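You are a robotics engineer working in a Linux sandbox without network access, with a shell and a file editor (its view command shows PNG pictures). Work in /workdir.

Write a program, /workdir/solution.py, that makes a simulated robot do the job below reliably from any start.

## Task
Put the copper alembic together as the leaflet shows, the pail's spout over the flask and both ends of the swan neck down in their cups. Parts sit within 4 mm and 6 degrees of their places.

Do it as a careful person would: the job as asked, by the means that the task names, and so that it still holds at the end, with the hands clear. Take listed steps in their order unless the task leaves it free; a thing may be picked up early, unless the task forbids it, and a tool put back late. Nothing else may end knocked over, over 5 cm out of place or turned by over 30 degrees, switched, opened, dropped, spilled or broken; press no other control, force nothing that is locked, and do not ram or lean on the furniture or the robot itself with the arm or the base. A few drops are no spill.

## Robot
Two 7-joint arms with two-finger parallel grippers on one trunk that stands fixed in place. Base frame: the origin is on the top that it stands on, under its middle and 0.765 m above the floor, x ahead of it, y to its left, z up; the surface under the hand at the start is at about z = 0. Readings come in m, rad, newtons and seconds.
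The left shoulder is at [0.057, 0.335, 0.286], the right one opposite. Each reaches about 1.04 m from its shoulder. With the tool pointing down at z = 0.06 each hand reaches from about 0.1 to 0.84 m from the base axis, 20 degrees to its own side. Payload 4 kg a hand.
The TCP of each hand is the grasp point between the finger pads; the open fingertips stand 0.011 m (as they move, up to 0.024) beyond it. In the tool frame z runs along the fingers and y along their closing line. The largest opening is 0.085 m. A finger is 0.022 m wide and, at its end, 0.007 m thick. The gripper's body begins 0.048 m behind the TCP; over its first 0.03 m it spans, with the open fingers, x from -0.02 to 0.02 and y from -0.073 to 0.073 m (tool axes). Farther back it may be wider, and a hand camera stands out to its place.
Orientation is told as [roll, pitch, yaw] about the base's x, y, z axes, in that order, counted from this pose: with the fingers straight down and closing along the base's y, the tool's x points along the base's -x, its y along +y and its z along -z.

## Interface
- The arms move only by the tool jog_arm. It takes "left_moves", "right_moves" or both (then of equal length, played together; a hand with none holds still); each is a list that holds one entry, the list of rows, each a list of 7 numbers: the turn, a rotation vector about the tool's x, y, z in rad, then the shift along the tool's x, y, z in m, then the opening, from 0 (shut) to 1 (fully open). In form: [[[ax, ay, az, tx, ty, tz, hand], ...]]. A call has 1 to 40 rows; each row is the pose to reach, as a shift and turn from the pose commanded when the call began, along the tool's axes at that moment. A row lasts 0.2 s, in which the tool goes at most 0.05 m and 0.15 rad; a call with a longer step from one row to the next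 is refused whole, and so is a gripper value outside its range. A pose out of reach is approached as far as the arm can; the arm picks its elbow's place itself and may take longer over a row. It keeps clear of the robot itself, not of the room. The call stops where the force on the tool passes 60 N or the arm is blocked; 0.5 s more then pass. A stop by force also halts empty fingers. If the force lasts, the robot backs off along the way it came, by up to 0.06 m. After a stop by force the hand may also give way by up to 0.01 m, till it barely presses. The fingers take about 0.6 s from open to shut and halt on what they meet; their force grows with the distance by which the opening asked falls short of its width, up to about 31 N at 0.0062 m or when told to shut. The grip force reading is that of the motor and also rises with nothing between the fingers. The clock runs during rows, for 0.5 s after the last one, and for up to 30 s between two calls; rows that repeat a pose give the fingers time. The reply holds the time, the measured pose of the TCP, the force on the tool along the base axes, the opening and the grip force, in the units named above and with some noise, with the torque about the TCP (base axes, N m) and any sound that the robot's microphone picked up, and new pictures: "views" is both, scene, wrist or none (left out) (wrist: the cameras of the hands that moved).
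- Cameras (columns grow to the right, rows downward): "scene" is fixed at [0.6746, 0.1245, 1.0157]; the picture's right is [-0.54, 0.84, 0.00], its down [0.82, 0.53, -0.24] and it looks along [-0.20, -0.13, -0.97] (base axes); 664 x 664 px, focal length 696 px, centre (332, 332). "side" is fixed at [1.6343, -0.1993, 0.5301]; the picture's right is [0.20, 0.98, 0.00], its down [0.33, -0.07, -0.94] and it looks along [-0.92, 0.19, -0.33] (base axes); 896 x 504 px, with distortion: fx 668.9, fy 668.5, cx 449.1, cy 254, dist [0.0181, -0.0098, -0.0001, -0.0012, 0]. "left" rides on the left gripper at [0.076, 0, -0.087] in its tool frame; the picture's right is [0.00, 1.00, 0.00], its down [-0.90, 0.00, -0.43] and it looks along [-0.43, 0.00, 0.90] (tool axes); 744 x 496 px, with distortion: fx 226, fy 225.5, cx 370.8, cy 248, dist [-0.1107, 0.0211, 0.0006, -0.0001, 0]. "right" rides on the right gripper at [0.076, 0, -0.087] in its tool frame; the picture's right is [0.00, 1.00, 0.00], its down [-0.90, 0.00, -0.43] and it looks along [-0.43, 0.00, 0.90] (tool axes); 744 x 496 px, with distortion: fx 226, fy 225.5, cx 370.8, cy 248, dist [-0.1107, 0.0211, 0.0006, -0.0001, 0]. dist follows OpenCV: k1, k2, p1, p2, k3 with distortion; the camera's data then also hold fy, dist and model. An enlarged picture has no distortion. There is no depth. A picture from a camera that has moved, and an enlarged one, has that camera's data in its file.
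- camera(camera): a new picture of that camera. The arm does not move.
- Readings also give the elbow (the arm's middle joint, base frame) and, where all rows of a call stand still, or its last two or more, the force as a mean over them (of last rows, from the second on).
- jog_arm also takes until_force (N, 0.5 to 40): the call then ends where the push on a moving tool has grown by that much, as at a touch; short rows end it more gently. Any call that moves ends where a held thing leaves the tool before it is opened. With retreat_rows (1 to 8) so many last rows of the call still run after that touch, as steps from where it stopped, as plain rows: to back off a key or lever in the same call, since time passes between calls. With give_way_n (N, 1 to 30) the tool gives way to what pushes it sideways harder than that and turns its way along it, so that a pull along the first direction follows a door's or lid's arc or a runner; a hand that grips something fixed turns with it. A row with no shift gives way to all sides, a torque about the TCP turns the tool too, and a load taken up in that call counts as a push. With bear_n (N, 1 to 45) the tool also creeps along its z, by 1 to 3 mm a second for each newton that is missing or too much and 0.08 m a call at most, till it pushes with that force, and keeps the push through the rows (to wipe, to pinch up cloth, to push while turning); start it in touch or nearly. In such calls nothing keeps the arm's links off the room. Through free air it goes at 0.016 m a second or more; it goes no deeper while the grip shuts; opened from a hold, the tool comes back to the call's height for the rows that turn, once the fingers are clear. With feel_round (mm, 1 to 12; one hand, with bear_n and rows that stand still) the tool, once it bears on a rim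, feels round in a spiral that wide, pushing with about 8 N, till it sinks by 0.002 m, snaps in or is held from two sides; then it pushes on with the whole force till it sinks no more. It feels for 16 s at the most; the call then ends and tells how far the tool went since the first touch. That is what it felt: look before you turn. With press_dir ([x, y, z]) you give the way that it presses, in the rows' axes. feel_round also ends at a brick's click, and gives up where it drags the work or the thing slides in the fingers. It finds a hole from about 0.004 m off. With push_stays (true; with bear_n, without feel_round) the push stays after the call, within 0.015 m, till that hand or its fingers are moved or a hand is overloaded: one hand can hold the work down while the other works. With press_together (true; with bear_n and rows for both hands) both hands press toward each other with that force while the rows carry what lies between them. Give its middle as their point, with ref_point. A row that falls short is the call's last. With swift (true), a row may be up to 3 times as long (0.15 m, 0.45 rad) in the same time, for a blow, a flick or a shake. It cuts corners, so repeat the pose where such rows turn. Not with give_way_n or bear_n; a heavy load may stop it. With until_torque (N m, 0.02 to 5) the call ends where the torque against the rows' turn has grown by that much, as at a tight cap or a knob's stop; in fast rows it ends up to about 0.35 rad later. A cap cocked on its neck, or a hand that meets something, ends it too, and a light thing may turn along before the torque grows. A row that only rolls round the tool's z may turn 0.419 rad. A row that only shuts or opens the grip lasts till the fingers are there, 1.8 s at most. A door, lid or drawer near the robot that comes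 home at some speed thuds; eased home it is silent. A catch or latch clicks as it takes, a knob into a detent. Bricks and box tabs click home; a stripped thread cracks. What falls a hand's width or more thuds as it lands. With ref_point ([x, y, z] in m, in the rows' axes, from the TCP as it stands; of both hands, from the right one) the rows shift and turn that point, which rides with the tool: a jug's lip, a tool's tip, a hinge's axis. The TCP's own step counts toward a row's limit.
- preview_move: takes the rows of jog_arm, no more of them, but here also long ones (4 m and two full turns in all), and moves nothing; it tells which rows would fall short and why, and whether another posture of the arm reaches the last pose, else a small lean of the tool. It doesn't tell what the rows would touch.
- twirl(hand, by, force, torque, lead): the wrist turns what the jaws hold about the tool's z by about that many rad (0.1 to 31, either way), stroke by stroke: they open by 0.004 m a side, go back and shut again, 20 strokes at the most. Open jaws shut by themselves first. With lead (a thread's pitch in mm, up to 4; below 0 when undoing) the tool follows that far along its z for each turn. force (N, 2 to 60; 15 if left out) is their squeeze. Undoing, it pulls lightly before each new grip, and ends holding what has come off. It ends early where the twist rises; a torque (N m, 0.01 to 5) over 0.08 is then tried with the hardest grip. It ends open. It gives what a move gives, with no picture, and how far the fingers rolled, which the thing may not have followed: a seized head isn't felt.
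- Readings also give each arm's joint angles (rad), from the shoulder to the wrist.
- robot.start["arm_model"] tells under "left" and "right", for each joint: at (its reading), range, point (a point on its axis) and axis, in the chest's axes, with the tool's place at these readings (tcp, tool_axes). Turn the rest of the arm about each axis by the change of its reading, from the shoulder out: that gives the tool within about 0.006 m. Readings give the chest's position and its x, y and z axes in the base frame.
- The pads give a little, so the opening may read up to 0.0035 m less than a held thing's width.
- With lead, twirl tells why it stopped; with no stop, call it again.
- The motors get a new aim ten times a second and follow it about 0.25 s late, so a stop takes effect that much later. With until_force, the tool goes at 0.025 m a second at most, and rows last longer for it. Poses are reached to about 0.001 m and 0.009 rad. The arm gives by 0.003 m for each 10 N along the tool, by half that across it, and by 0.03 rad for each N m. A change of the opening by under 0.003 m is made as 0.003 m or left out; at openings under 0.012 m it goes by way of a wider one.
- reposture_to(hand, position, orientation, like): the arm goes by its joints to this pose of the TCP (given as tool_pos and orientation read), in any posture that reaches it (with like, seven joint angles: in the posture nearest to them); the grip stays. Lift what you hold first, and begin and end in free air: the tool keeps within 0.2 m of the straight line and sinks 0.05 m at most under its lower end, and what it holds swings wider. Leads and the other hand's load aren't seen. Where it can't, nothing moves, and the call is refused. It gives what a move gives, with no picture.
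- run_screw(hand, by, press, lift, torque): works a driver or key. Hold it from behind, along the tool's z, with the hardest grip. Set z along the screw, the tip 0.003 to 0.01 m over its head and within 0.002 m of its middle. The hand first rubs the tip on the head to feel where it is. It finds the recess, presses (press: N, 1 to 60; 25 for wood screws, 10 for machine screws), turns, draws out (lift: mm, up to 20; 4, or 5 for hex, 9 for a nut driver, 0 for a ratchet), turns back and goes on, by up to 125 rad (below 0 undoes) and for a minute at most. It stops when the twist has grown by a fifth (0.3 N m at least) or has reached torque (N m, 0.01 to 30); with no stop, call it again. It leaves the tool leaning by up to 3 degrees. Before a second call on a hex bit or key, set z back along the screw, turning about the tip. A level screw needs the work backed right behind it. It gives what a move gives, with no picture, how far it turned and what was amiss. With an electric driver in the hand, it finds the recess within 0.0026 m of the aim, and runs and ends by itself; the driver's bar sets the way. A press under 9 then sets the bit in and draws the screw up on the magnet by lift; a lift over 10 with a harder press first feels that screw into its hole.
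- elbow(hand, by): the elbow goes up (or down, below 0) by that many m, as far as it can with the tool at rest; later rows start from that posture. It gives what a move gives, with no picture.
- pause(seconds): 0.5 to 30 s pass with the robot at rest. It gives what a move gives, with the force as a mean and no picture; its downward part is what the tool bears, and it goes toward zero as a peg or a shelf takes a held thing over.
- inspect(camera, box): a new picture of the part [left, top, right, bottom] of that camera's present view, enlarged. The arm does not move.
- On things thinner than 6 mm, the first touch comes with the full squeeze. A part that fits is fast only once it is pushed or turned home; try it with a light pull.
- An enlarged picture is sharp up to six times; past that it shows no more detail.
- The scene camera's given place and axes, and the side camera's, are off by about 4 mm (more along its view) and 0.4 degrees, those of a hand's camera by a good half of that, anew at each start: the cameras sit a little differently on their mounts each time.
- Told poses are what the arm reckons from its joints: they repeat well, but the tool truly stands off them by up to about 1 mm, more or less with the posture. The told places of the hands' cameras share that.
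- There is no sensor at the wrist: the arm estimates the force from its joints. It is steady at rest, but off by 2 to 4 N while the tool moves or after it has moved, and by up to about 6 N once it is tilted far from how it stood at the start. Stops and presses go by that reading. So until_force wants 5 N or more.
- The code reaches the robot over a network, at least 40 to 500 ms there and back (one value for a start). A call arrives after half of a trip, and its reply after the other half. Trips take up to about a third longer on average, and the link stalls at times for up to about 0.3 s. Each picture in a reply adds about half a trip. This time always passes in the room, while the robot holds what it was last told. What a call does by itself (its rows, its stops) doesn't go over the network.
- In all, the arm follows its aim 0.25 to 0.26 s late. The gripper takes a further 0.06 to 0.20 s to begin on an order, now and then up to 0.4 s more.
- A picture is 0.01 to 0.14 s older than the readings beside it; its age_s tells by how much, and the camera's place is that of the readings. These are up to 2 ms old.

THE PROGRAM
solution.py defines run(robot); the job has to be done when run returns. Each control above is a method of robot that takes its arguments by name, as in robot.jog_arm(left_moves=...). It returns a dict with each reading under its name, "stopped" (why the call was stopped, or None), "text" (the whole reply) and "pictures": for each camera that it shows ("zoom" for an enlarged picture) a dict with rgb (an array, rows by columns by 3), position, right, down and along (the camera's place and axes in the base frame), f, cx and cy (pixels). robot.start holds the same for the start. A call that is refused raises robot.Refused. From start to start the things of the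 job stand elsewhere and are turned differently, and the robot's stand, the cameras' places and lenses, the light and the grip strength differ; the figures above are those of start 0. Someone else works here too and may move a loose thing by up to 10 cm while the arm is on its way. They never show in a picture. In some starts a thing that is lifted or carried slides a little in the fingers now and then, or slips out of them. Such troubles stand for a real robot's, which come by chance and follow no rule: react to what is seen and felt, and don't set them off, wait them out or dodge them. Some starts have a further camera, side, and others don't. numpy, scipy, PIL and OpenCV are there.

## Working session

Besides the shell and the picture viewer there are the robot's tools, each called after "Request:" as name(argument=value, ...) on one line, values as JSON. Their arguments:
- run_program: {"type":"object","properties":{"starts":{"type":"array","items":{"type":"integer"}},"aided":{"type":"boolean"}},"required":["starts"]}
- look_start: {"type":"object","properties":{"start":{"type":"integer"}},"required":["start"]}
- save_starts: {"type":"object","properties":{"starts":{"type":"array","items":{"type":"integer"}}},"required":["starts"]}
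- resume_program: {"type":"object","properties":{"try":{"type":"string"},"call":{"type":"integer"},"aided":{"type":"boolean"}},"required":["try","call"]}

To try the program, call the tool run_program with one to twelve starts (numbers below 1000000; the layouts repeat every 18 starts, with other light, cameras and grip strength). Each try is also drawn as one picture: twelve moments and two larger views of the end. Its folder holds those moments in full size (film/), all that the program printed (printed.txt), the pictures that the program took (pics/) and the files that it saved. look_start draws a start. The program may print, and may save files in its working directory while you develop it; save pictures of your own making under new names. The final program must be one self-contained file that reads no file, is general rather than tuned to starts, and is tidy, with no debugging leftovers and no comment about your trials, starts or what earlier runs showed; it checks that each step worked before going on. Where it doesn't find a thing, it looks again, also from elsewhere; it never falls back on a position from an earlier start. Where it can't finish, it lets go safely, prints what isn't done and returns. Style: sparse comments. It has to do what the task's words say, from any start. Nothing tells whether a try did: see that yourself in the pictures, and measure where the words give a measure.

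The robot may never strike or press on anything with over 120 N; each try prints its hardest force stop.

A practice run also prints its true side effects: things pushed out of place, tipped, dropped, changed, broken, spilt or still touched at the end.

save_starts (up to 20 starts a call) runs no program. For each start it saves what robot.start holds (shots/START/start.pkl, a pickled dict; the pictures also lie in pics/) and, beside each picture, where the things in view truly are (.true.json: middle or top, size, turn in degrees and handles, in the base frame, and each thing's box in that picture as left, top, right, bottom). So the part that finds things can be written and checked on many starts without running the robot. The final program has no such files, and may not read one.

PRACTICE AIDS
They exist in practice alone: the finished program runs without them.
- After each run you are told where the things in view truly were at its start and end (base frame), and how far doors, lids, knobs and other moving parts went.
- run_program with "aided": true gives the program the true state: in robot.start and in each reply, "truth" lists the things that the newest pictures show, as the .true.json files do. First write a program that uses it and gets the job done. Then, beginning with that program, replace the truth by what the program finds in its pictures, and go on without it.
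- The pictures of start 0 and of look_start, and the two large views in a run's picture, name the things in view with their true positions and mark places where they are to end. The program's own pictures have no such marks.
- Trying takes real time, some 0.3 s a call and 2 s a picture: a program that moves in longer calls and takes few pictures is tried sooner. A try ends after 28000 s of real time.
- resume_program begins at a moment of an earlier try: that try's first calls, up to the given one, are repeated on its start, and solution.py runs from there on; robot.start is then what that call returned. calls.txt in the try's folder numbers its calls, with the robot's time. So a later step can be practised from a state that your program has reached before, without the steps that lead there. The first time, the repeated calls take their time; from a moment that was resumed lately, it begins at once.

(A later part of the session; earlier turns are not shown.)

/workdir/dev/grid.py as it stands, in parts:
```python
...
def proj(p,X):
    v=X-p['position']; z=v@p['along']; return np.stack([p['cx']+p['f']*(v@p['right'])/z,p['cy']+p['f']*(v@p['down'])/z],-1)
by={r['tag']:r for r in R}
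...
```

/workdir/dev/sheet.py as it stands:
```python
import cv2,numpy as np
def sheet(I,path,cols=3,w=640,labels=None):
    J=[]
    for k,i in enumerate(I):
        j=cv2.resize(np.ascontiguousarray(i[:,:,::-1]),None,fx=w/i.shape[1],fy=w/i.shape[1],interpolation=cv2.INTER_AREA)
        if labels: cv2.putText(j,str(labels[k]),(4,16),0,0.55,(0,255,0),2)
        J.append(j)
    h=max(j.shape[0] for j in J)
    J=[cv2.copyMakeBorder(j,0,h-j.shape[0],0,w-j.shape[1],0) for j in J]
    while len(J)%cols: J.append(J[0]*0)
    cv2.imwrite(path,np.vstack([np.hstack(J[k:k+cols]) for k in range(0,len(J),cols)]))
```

View /workdir/view/b.png

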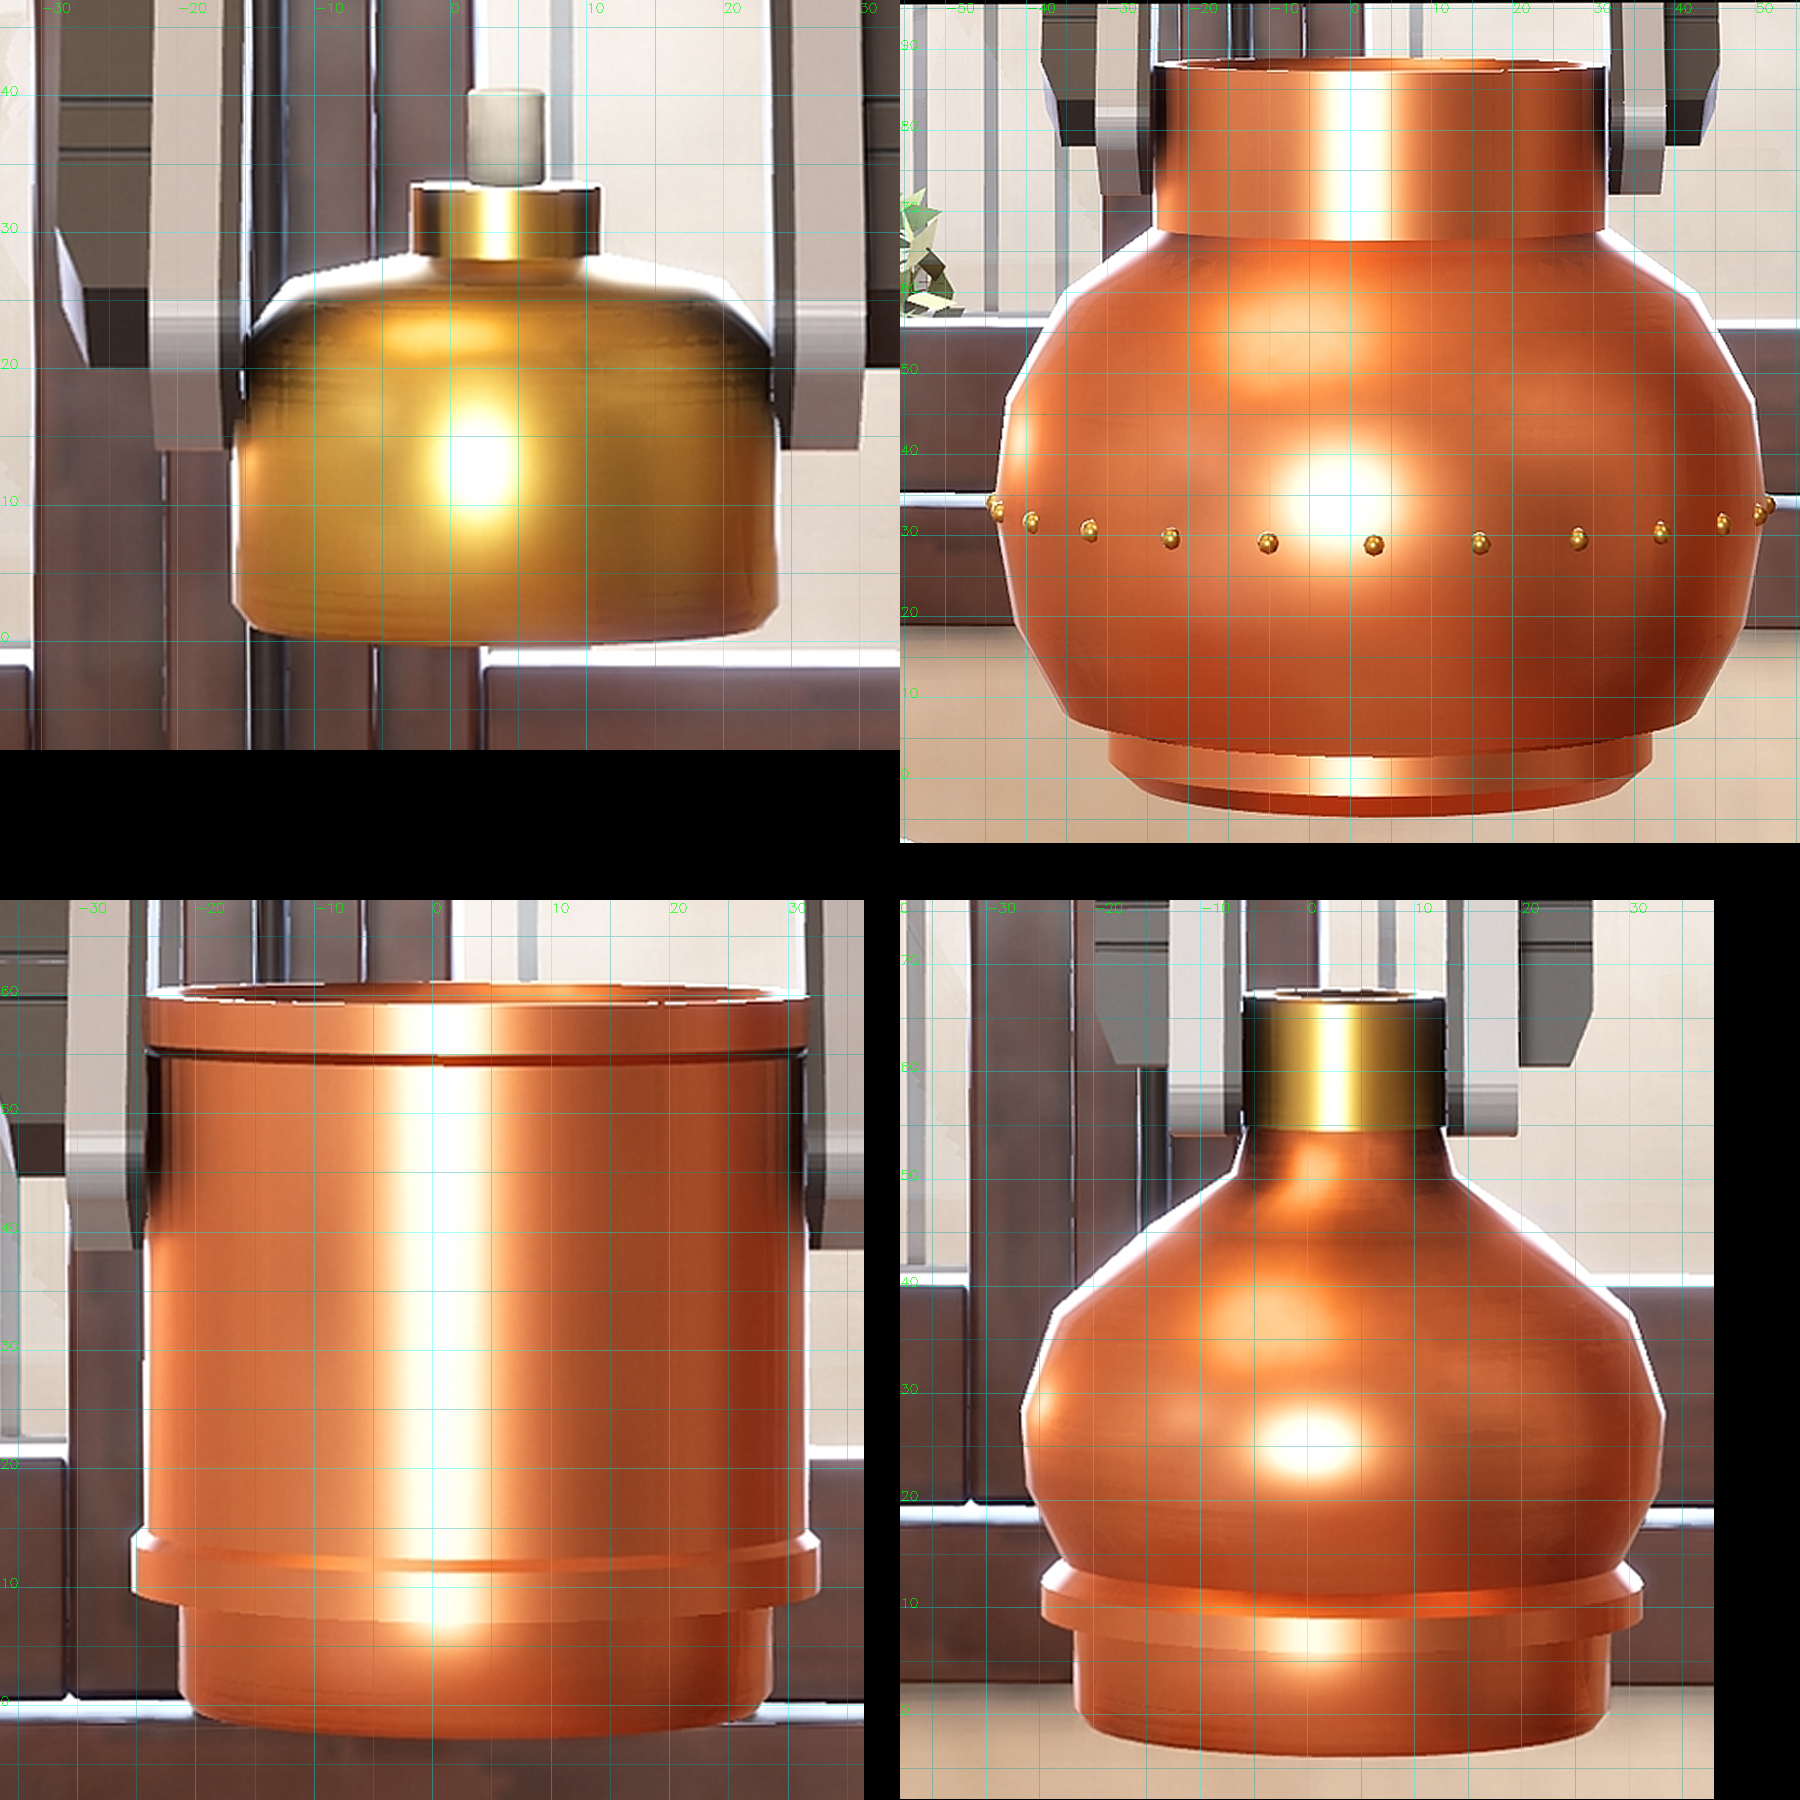

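View /workdir/view/a.png

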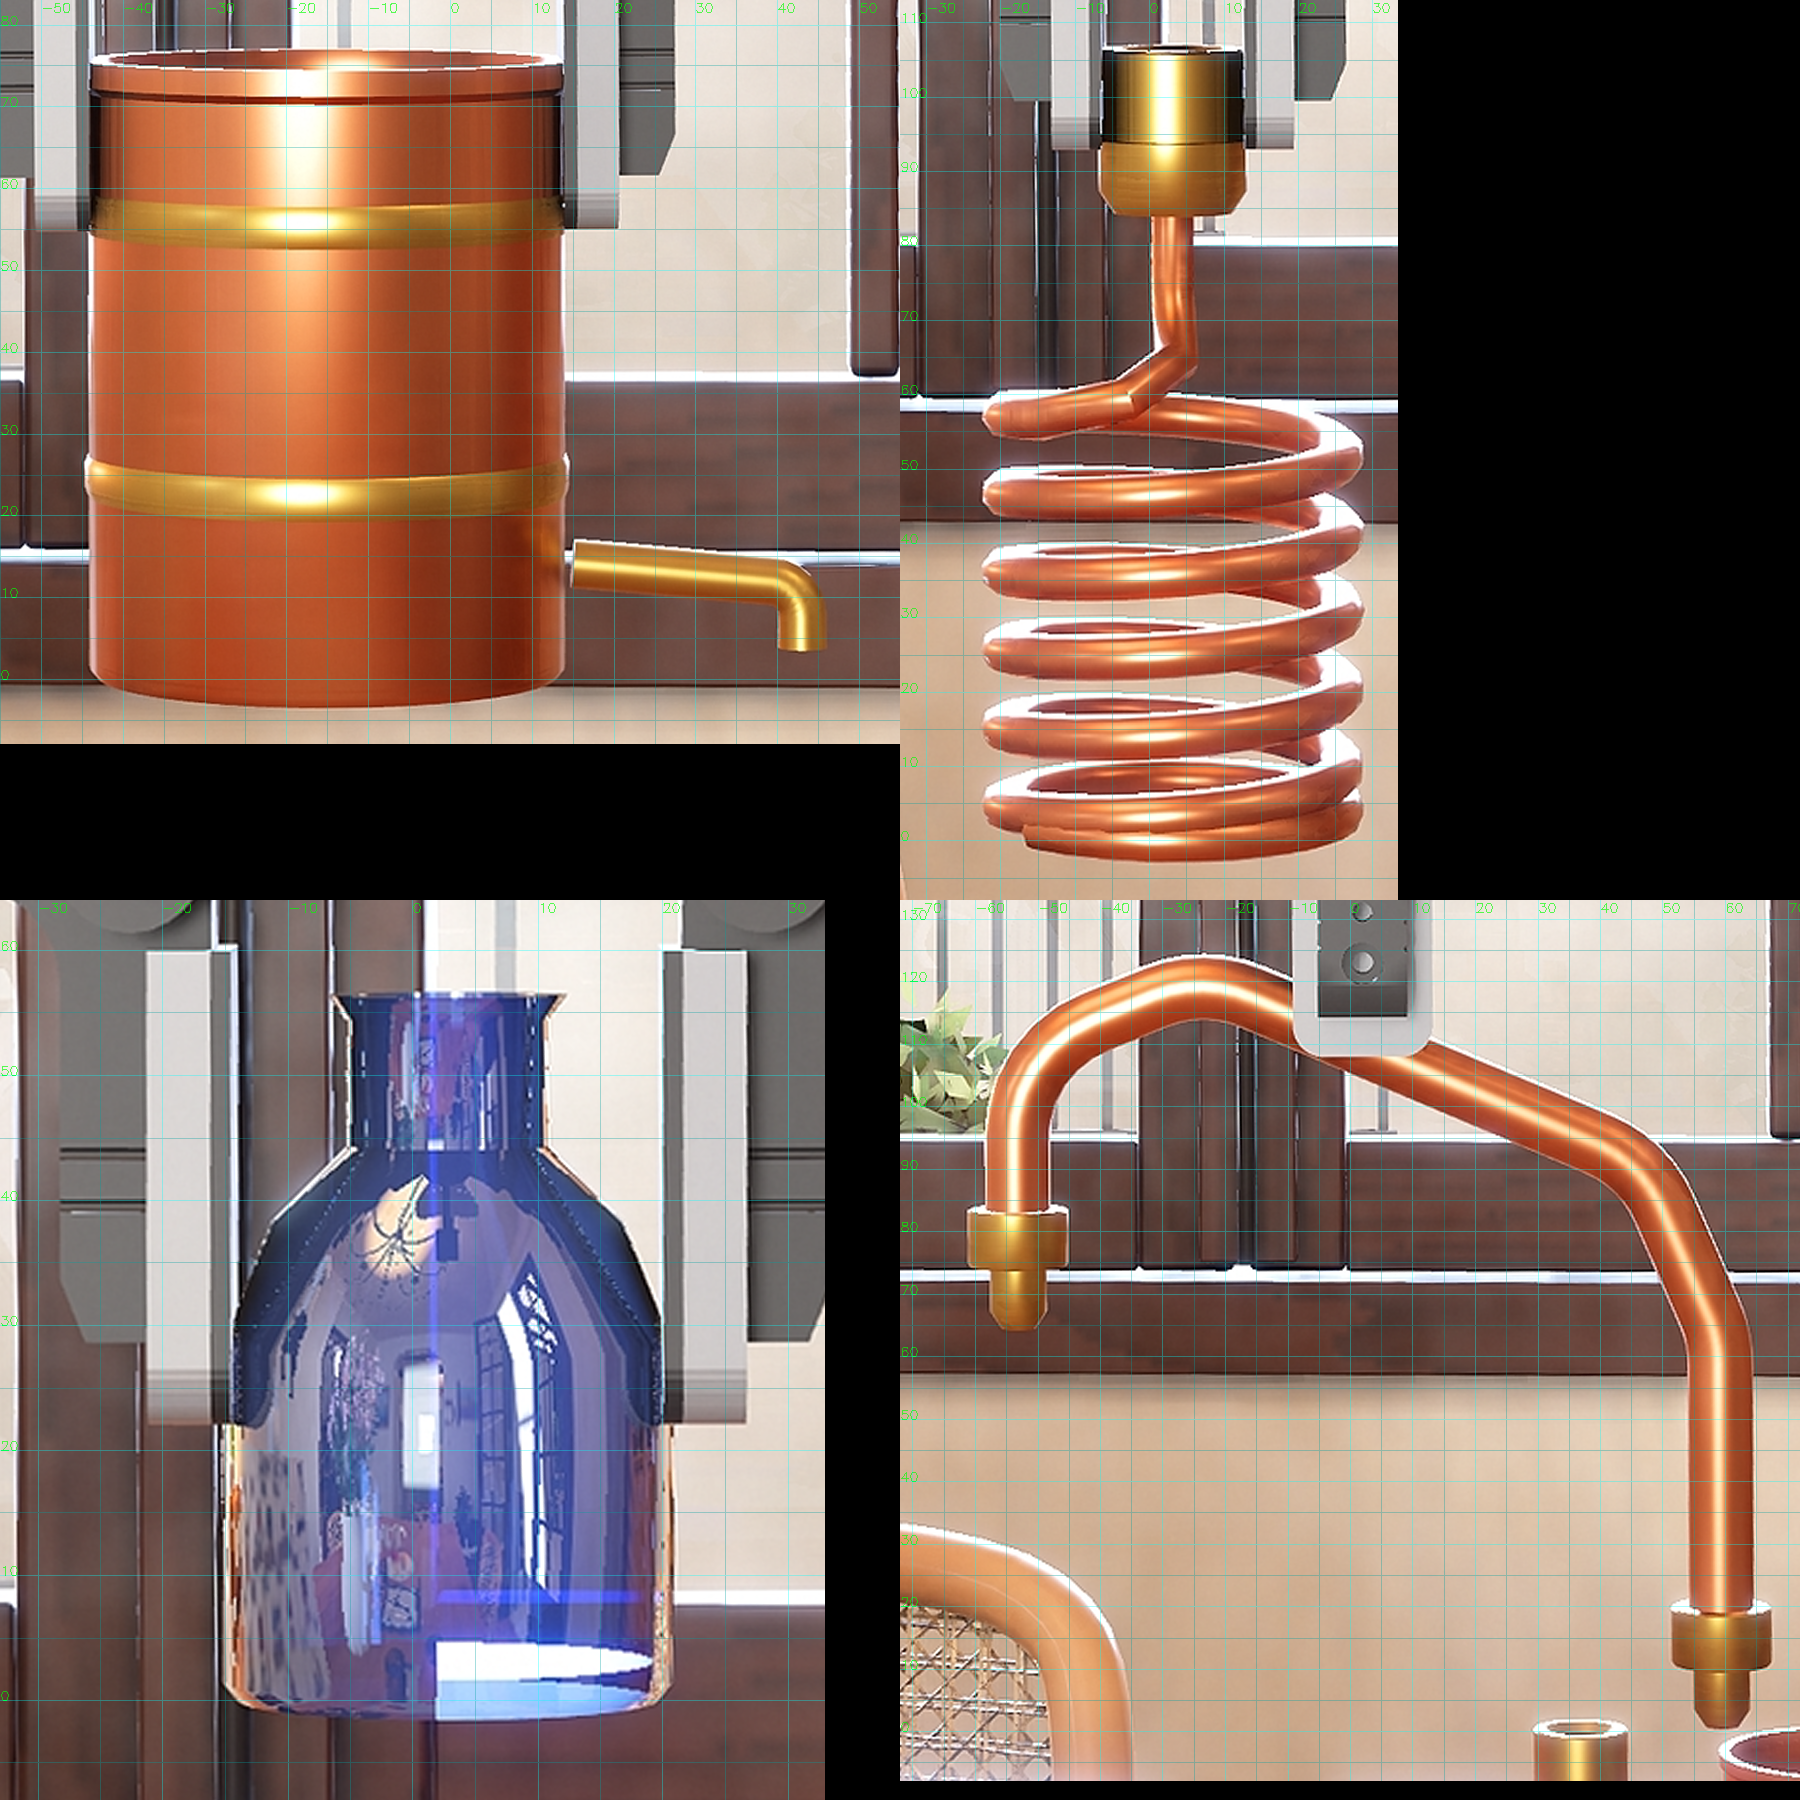

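```bash
cd /workdir; mkdir -p src; cat > src/00_head.py <<'E'
"""Builds the table alembic from its ten parts, in the order of the leaflet.

The parts are found and measured by laying models of their outlines over the pictures.
Grips and ways are chosen with a model of the hand and of what stands around it.
"""
from dataclasses import dataclass, field

import cv2
import numpy as np
from scipy import ndimage
from scipy.spatial.transform import Rotation

MM = 0.001
UP = np.array([0.0, 0.0, 1.0])


def unit(v):
    return v / np.maximum(np.linalg.norm(v, axis=-1, keepdims=True), 1e-12)


def wrap(angle):
    return (angle + np.pi) % (2 * np.pi) - np.pi


def turn(vector):
    return Rotation.from_rotvec(vector).as_matrix()


def turn_of(matrix):
    return Rotation.from_matrix(matrix).as_rotvec()


def bearing(angle):
    return np.array([np.cos(angle), np.sin(angle), 0.0])


class Pose:
    def __init__(self, p=(0, 0, 0), R=None):
        self.p = np.array(p, float)
        self.R = np.eye(3) if R is None else R

    def __matmul__(self, other):
        return Pose(self.out(other.p), self.R @ other.R)

    def inv(self):
        return Pose(-self.p @ self.R, self.R.T)

    def out(self, points):
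        return np.asarray(points) @ self.R.T + self.p

    def into(self, points):
        return (np.asarray(points) - self.p) @ self.R

    def moved(self, shift):
        return Pose(self.p + shift, self.R)

    @property
    def yaw(self):
        return np.arctan2(self.R[1, 0], self.R[0, 0])

    @property
    def lean(self):
        return np.arccos(np.clip(self.R[2, 2], -1, 1))


E
cat > src/10_shapes.py <<'E'
# ---------------------------------------------------------------- shapes

class Turned:
    """A solid of revolution. Its profile (radius, height in mm) runs counter-clockwise."""
    CELL, MARGIN = 0.2 * MM, 4 * MM

    def __init__(self, profile, creases=(), at=0.0, clear=False):
        self.profile = np.array(profile, float) * MM
        self.at = np.array([at * MM, 0, 0])
        self.clear = clear
        self.crease = np.array([corner in creases for corner in profile])
        self.side = np.roll(self.profile, -1, 0) - self.profile
        self.normal = unit(self.side[:, ::-1] * [1, -1])
        self.corner = np.array([0, self.profile[:, 1].min() - self.MARGIN])
        cells = (self.profile - self.corner) / self.CELL
        size = (cells.max(0) + self.MARGIN / self.CELL).astype(int)
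        mask = np.zeros(size[::-1], np.uint8)
        cv2.fillPoly(mask, [np.round(cells * 16).astype(np.int32)], 1, shift=4)
        self.deep = ndimage.distance_transform_edt(mask) * self.CELL > 0.5 * MM

    def edges(self, eye, spacing):
        eye = eye - self.at
        points, tangents = [np.zeros((0, 3))], [np.zeros((0, 3))]
        for k, (r, z) in enumerate(self.profile):
            if r > 0:
                angle = np.linspace(0, 2 * np.pi, max(16, int(2 * np.pi * r / spacing)), False)
                radial = np.stack([np.cos(angle), np.sin(angle), 0 * angle], 1)
                facing = [n[0] * (radial @ eye - r) + n[1] * (eye[2] - z) > 0
                          for n in self.normal[[k - 1, k]]]
                keep = (facing[0] | facing[1]) if self.crease[k] else (facing[0] ^ facing[1])
                points.append((radial * r + z * UP)[keep])
                tangents.append(np.cross(UP, radial)[keep])
            n, length = self.normal[k], np.linalg.norm(self.side[k])
            if n[0] > 0.05 and length > spacing:
                cosine = (r - n[1] * (eye[2] - z) / n[0]) / max(np.hypot(*eye[:2]), 1e-6)
                if abs(cosine) < 1:
                    count = int(length / spacing)
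                    line = self.profile[k] + np.outer((np.arange(count) + 0.5) / count, self.side[k])
                    for sign in (-1, 1):
                        frame = np.array([bearing(np.arctan2(eye[1], eye[0]) + sign * np.arccos(cosine)), UP])
                        points.append(line @ frame)
                        tangents.append(np.tile(self.side[k] / length @ frame, (count, 1)))
        return np.vstack(points) + self.at, np.vstack(tangents)

    def hides(self, points, eye):
        if self.clear:
            return np.zeros(len(points), bool)
        start, way = points - self.at, unit(eye - points)
        low, high = self.profile.min(0), self.profile.max(0)
        middle, radius = UP * (low[1] + high[1]) / 2, np.hypot(high[0], (high[1] - low[1]) / 2)
        nearest = np.sum((middle - start) * way, 1)
        near = np.linalg.norm(start + nearest[:, None] * way - middle, axis=1) < radius
        steps = nearest[near, None] + np.arange(-radius, radius, 0.9 * MM)
        ray = start[near, None] + steps[..., None] * way[near, None]
        column = np.minimum(np.hypot(ray[..., 0], ray[..., 1]) / self.CELL, self.deep.shape[1] - 1)
        row = np.clip((ray[..., 2] - self.corner[1]) / self.CELL, 0, self.deep.shape[0] - 1)
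        ahead = (steps > 0) & (steps < np.linalg.norm(eye - points[near], axis=1)[:, None])
        near[near] = (self.deep[np.rint(row).astype(int), np.rint(column).astype(int)] & ahead).any(1)
        return near

    def skin(self, spacing):
        rings = []
        for corner, side in zip(self.profile, self.side):
            for share in np.linspace(0, 1, int(np.linalg.norm(side) / spacing) + 1, False):
                r, z = corner + share * side
                angle = np.linspace(0, 2 * np.pi, int(2 * np.pi * r / spacing) + 1, False)
                rings.append(np.stack([r * np.cos(angle), r * np.sin(angle), z + 0 * angle], 1))
        return np.vstack(rings) + self.at


class Tube:
    """A round tube along a path (x, y, z in mm)."""

    def __init__(self, path, radius):
        path = np.array(path, float) * MM
        run = np.r_[0, np.cumsum(np.linalg.norm(np.diff(path, axis=0), axis=1))]
        stations = np.arange(0, run[-1], MM)
        self.core = np.stack([np.interp(stations, run, path[:, k]) for k in range(3)], 1)
        self.tangent = unit(np.gradient(self.core, axis=0))
        self.radius = radius * MM

    def edges(self, eye, spacing):
        every = max(1, int(round(spacing / MM)))
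        core, tangent = self.core[::every], self.tangent[::every]
        across = np.cross(tangent, unit(eye - core))
        keep = np.linalg.norm(across, axis=1) > 0.25
        core, tangent, across = core[keep], tangent[keep], unit(across[keep]) * self.radius
        return np.vstack([core + across, core - across]), np.vstack([tangent, tangent])

    def hides(self, points, eye):
        way, core = unit(eye - points), self.core[::2]
        along = way @ core.T - np.sum(way * points, 1)[:, None]
        apart = np.sum(points ** 2, 1)[:, None] + np.sum(core ** 2, 1) - 2 * points @ core.T
        return ((apart - along ** 2 < (0.85 * self.radius) ** 2) & (along > self.radius)).any(1)

    def skin(self, spacing):
        every = max(1, int(spacing / MM))
        return (self.core[::every, None] + np.vstack([np.eye(3), -np.eye(3)]) * self.radius).reshape(-1, 3)


class Block:
    """A box, given by its middle and half sizes in mm."""

    def __init__(self, middle, half, turned=(0, 0, 0)):
        self.pose = Pose(np.array(middle) * MM, turn(turned))
        self.half = np.array(half) * MM

    def edges(self, eye, spacing):
        eye = self.pose.into(eye)
        points, tangents = [np.zeros((0, 3))], [np.zeros((0, 3))]
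        for a, b, c in ((0, 1, 2), (1, 2, 0), (2, 0, 1)):
            line = np.arange(spacing / 2 - self.half[a], self.half[a], spacing)
            for sb, sc in ((1, 1), (1, -1), (-1, 1), (-1, -1)):
                if (sb * eye[b] > self.half[b]) != (sc * eye[c] > self.half[c]):
                    edge = np.zeros((len(line), 3))
                    edge[:, a], edge[:, b], edge[:, c] = line, sb * self.half[b], sc * self.half[c]
                    points.append(edge)
                    tangents.append(np.tile(np.eye(3)[a], (len(line), 1)))
        return self.pose.out(np.vstack(points)), np.vstack(tangents) @ self.pose.R.T

    def hides(self, points, eye):
        start = self.pose.into(points)
        way = self.pose.into(eye) - start + 1e-12
        half = self.half - 0.4 * MM
        a, b = (-half - start) / way, (half - start) / way
        return np.maximum(np.minimum(a, b).max(1), 0) < np.minimum(np.maximum(a, b).min(1), 1)

    def skin(self, spacing):
        lines = [np.linspace(-h, h, int(2 * h / spacing) + 2) for h in self.half]
        grid = np.stack(np.meshgrid(*lines), -1).reshape(-1, 3)
        return self.pose.out(grid[(np.abs(grid) > self.half - 1e-9).any(1)])


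def hidden(points, eye, things):
    """Which of the points the things, pairs of pieces and pose, hide from the eye."""
    result = np.zeros(len(points), bool)
    for pieces, pose in things:
        local, local_eye = pose.into(points), pose.into(eye)
        for piece in pieces:
            result[~result] = piece.hides(local[~result], local_eye)
    return result


E
cat > src/30_fit.py <<'E'
# ---------------------------------------------------------------- measuring in pictures

class View:
    """A picture with its camera, and the things that may stand in its way."""

    def __init__(self, picture, camera=None, screens=()):
        axes = np.stack([picture["right"], picture["down"], picture["along"]], 1)
        self.camera = camera or Pose(picture["position"], Rotation.from_matrix(axes).as_matrix())
        self.focal = np.array([picture["f"], picture.get("fy", picture["f"])])
        self.centre = np.array([picture["cx"], picture["cy"]]) - 0.5
        self.dist = picture.get("dist", np.zeros(5))
        self.rgb = picture["rgb"]
        self.size = np.array(self.rgb.shape[1::-1])
        self.screens = list(screens)
        self.softened = {}

    def project(self, points):
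        local = self.camera.into(points)
        flat = local[..., :2] / np.maximum(local[..., 2:], 1e-3)
        square = np.minimum(np.sum(flat ** 2, -1, keepdims=True), 9)
        return flat * (1 + self.dist[0] * square + self.dist[1] * square ** 2) * self.focal + self.centre

    def shows(self, pixels, margin=2):
        return np.all((pixels > margin) & (pixels < self.size - 1 - margin), -1)

    def scale(self, point):
        """Pixels to the metre around a point."""
        return self.focal[0] / max(self.camera.into(point)[2], 0.02)

    def sample(self, pixels, blur=0.7):
        blur = max(0.7, round(blur * 2) / 2)
        if blur not in self.softened:
            self.softened[blur] = cv2.GaussianBlur(np.sqrt(self.rgb.astype(np.float32) + 20) * 22, (0, 0), blur)
        return cv2.remap(self.softened[blur], pixels.astype(np.float32), None, cv2.INTER_LINEAR,
                         borderMode=cv2.BORDER_REPLICATE)


def outline(view, pieces, pose, spacing):
    """The visible edge points of a thing, in its own frame, and their normals in the picture."""
    eye = pose.into(view.camera.p)
    points, tangents = (np.vstack(x) for x in zip(*(piece.edges(eye, spacing) for piece in pieces)))
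    total = len(points)
    keep = view.shows(view.project(pose.out(points)), 4)
    keep[keep] = ~hidden(pose.out(points[keep]), view.camera.p, [(pieces, pose)])
    total -= np.sum(view.shows(view.project(pose.out(points)), 4) & ~keep)
    keep[keep] = ~hidden(pose.out(points[keep]), view.camera.p, view.screens)
    points, tangents = points[keep], tangents[keep]
    along = view.project(pose.out(points + tangents * 0.1 * MM)) - view.project(pose.out(points))
    return points, unit(along[:, ::-1] * [1, -1]), len(points) / max(total, 1)


def slopes(view, pixels, normals, reach, blur):
    """How sharply the colour changes along each normal, at whole pixels within the reach."""
    steps = np.arange(-reach - 1, reach + 2)
    colours = view.sample(pixels[:, None] + steps[:, None] * normals[:, None], blur)
    return np.linalg.norm(colours[:, 2:] - colours[:, :-2], axis=2) / 2


@dataclass
class Fit:
    pose: Pose
    match: float = 0.0   # share of the visible outline that lies on an edge
    seen: float = 0.0    # share of the outline that is in view


def slide(view, pieces, pose, reach, axes=None):
    """Tries the thing at shifts within the reach, level unless axes are given; gives the best."""
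    points, normals, _ = outline(view, pieces, pose, 2 * MM)
    if len(points) < 12:
        return pose
    points = pose.out(points)
    axes = np.eye(3)[:2] if axes is None else np.array(axes)
    scale = view.scale(points.mean(0))
    step = max(reach / 14, 0.7 / scale, 0.3 * MM)
    line = np.arange(-np.ceil(reach / step), np.ceil(reach / step) + 1) * step
    shifts = np.stack(np.meshgrid(*[line] * len(axes)), -1).reshape(-1, len(axes))
    shifts = shifts[np.linalg.norm(shifts, axis=1) <= reach + step / 2] @ axes
    pixels = view.project(points + shifts[:, None])
    blur = max(0.7, 0.5 * step * scale)
    across, along = (np.linalg.norm(view.sample(pixels + way, blur) - view.sample(pixels - way, blur), axis=2)
                     for way in (normals, normals[:, ::-1] * [1, -1]))
    score = np.mean((across - along) / (across + along + 16 / blur), 1)
    return pose.moved(shifts[np.argmax(score)])


def refine(views, pieces, pose, freedom, windows=(1.5, 1.0, 0.6, 0.45), pivot=(0, 0, 0)):
    """Pulls the outline onto the edges. Freedom: how far it may shift (m) and turn (rad), by axis."""
    origin, freedom = pose, np.maximum(freedom, 1e-6)
    offset = np.zeros(6)

    def placed(offset):
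        R = turn(offset[3:]) @ origin.R
        return Pose(origin.out(pivot) + offset[:3] - R @ pivot, R)

    for window in windows:
        rows, misses, weights, hits, seen = [], [], [], [], []
        for view in views:
            scale = view.scale(pose.out(pivot))
            points, normals, share = outline(view, pieces, pose, max(MM, 3 / scale))
            seen.append(share)
            if len(points) < 12:
                continue
            pixels = view.project(pose.out(points))
            reach = int(max(2.0, window * MM * scale)) + 1
            slope = slopes(view, pixels, normals, reach, max(0.7, 0.12 * MM * scale))
            steps = np.arange(1 - reach, reach)
            peaks = (slope[:, 1:-1] >= slope[:, :-2]) & (slope[:, 1:-1] > slope[:, 2:])
            merit = peaks * np.sqrt(slope[:, 1:-1]) * np.exp(-(steps / reach) ** 2)
            best = merit.argmax(1)
            a, b, c = (slope[np.arange(len(best)), best + k] for k in range(3))
            miss = steps[best] + np.clip(0.5 * (a - c) / np.minimum(a - 2 * b + c, -1e-6), -0.5, 0.5)
            strength = (merit.max(1) > 0) * b ** 2 / (b ** 2 + 16)
            rates = [np.sum((view.project(placed(offset + d).out(points)) - pixels) * normals, 1) / 1e-5
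                     for d in np.eye(6) * 1e-5]
            tolerance = max(0.8, 0.3 * MM * scale)
            rows.append(np.stack(rates, 1) / tolerance)
            misses.append(miss / tolerance)
            weights.append(strength)
            hits.append((strength > 0.25) & (np.abs(miss) < tolerance))
        if not rows:
            return Fit(pose)
        rows, misses, weights = np.vstack(rows), np.concatenate(misses), np.concatenate(weights)
        change = np.zeros(6)
        for softness in (3 * window, 2 * window, 1.5 * window, 1.5 * window):
            weight = 0.2 * weights / (1 + ((misses - rows @ change) / softness) ** 2) ** 2
            change = np.linalg.solve((rows.T * weight) @ rows + np.diag(freedom ** -2),
                                     (rows.T * weight) @ misses - offset / freedom ** 2)
        offset = offset + change
        pose = placed(offset)
    return Fit(pose, float(np.concatenate(hits).mean()), max(seen))


E
cat > src/20_parts.py <<'E'
def cup(top):
    return [(9.5, top), (7, top), (5.2, top - 3), (5.2, top - 12), (0, top - 12)]


def band(inner, outer, low, high, at=0.0):
    profile = [(inner, low), (outer, low), (outer, high), (inner, high)]
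    return Turned(profile, profile[2:], at)


def ferrule(at, tip):
    profile = [(0, 0), (2.8, 0), (4.5, 3), (4.5, 9.5), (8, 9.5), (8, 18.5), (0, 18.5)]
    return Turned([(r, z + tip) for r, z in profile], [(8, 18.5 + tip)], at)


SHAPES = dict(
    burner=[Turned([(0, 0), (18.5, 0), (20, 2), (20, 20), (16, 25), (7, 27), (7, 32), (2.8, 32), (2.8, 39), (0, 39)],
                   [(7, 32), (2.8, 39)])],
    brazier=[band(34.5, 38, 0, 9), band(34.5, 38, 44, 58)],
    boiler=[Turned([(0, 0), (30.5, 0), (33.5, 3), (33.5, 8), (39, 8), (45, 20), (47.5, 33), (46.3, 46), (39, 60),
                    (28, 68), (28, 88), (26, 88), (26, 70), (20, 70), (20, 10), (0, 10)],
                   [(28, 88), (26, 88), (20, 70)])],
    sieve=[Turned([(0, 0), (24, 0), (24, 3), (5.5, 3), (5.5, 28), (4.5, 29), (0, 29)], [(24, 3)])],
    column=[Turned([(0, 0), (23, 0), (25, 2), (25, 10), (29, 10), (29, 14), (28, 15), (28, 56), (28.3, 60), (26, 60),
                    (26, 44), (0, 44)], [(28.3, 60), (26, 60)])],
    helmet=[Turned([(0, 0), (23, 0), (25, 2), (25, 10), (28.2, 10), (28.2, 12.5), (26.5, 14), (29.5, 20), (30, 28),
                    (27, 38), (18.5, 46), (10.5, 51), (9, 55), (9.5, 55)] + cup(68), cup(68)[:2])],
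    flask=[Turned([(0, 0), (16, 0), (18, 2), (18, 28), (15, 37), (8, 44), (8, 54), (9.5, 56), (7, 56), (7, 50), (0, 50)],
                  [(9.5, 56), (7, 56)])],
    pail=[Turned([(0, 0), (27.5, 0), (29, 1.5), (29, 72), (29.3, 75), (26.5, 75), (26.5, 3), (0, 3)],
                 [(29.3, 75), (26.5, 75)]),
          Tube([(30, 0, 14), (53, 0, 12.3), (56.5, 0, 11.2), (58, 0, 8), (58, 0, 4)], 3)],
    coil=[Turned([(0, 84), (8, 84), (9.8, 87), (9.8, 93), (9.5, 93)] + cup(105), cup(105)[:2])],
    neck=[ferrule(-56.2, 64), ferrule(56.2, 0),
          Tube([(x, 0, z) for x, z in [(-56.2, 83), (-56.2, 97), (-55, 102), (-52, 107.5), (-45, 113.3), (-33, 118.6),
                                       (-27, 119.6), (-21, 118.8), (38, 94.5), (43, 91.5), (47, 86), (55, 67),
                                       (56.2, 61), (56.2, 19)]], 5)],
    stand=[band(39, 43, 18, 22, -68), band(21, 24, 18, 22, -68), band(19, 21, 18, 22, 102),
           Turned([(0, 88), (33, 88), (33, 98), (30, 98), (30, 93), (0, 93)], [(33, 98), (30, 98)], 44),
           Block((0, 0, 9), (130, 60, 9))])


E
cat > dev/lib.py <<'E'
import sys,glob,pickle,json; sys.path.insert(0,'/workdir/dev')
exec(''.join(open(f).read() for f in sorted(glob.glob('/workdir/src/*.py'))))
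from sheet import sheet
np.set_printoptions(precision=2,suppress=True,linewidth=200)
NAMES=dict(burner='spirit burner',brazier='iron brazier ring',boiler='copper boiler',sieve='brass sieve',column='lavender column',helmet='onion helmet',flask='blue glass flask',pail='cooling pail',coil='cooling coil',neck='swan neck',stand='alembic stand',leaflet='alembic leaflet')
def true_pose(T,n):
    t=T[NAMES[n]]; c=np.array(t['centre']); c[2]=t['foot_top_z'][0]; a=np.radians(t['yaw'])
    if n=='pail': c-=0.016*bearing(a)
    return Pose(c,turn(UP*a))
def tcp_of(r,h): return Pose(r[h+'_tool_pos'],Rotation.from_euler('xyz',r[h+'_orientation']).as_matrix()@np.diag([-1.,1,-1]))
def draw(view,pieces,pose,im=None,k=1,col=(0,255,0),sp=1.5):
    if im is None: im=cv2.resize(view.rgb,None,fx=k,fy=k,interpolation=cv2.INTER_CUBIC)
    P,N,_=outline(view,pieces,pose,sp*MM)
    for u in (view.project(pose.out(P))+0.5)*k-0.5: cv2.circle(im,tuple(np.round(u*8).astype(int)),6,col,-1,cv2.LINE_AA,3)
    return im
def crop(view,pieces,pose,im,k=1,m=15):
    P,N,_=outline(view,pieces,pose,2*MM); U=view.project(pose.out(P))*k
    if not len(U): return im
    c=(U.min(0)+U.max(0))/2; h=(U.max(0)-U.min(0)).max()/2+m
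    return cv2.getRectSubPix(im,(int(2*h),int(2*h)),tuple(c.astype(float)))
E
cat > dev/t1.py <<'E'
exec(open('dev/lib.py').read())
R=pickle.load(open('runs/006_start12/recs.pkl','rb')); T=R[0]['truth']; by={r['tag']:r for r in R}
I=[]
import time
for n in SHAPES:
    if n=='stand': continue
    r=by['pre '+NAMES[n]]; v=View(r['pic']); p0=true_pose(T,n); t=time.time()
    p=slide(v,SHAPES[n],p0,0.006); f=refine([v],SHAPES[n],p,np.array([5*MM]*3+[0,0,0.05]))
    print(n,tcp_of(r['r'],'left').R.T@(f.pose.p-p0.p)*1e3,round(f.match,2),round(f.seen,2),round(time.time()-t,2))
    I.append(crop(v,SHAPES[n],f.pose,draw(v,SHAPES[n],f.pose,k=2),2))
sheet(I,'view/a.png',4,480)
E
python3 dev/t1.py
```

```text
burner [ 1.06 -0.    0.09] 0.93 1.0 0.05
brazier [ 2.27 -0.18 -0.08] 0.55 1.0 0.15
boiler [ 1.55 -0.25  0.18] 0.52 1.0 0.08
sieve [ 2.53  0.67 -1.93] 0.83 1.0 0.03
column [1.08 0.89 1.67] 0.47 1.0 0.05
helmet [ 1.83  0.7  -0.19] 0.69 1.0 0.05
flask [ 3.21  0.22 -0.54] 0.87 1.0 0.03
pail [ 0.77 -1.14  2.  ] 0.37 1.0 0.06
coil [ 3.75  0.28 -4.4 ] 0.56 1.0 0.02
neck [ 2.04  0.79 -0.11] 0.74 0.69 0.03
```

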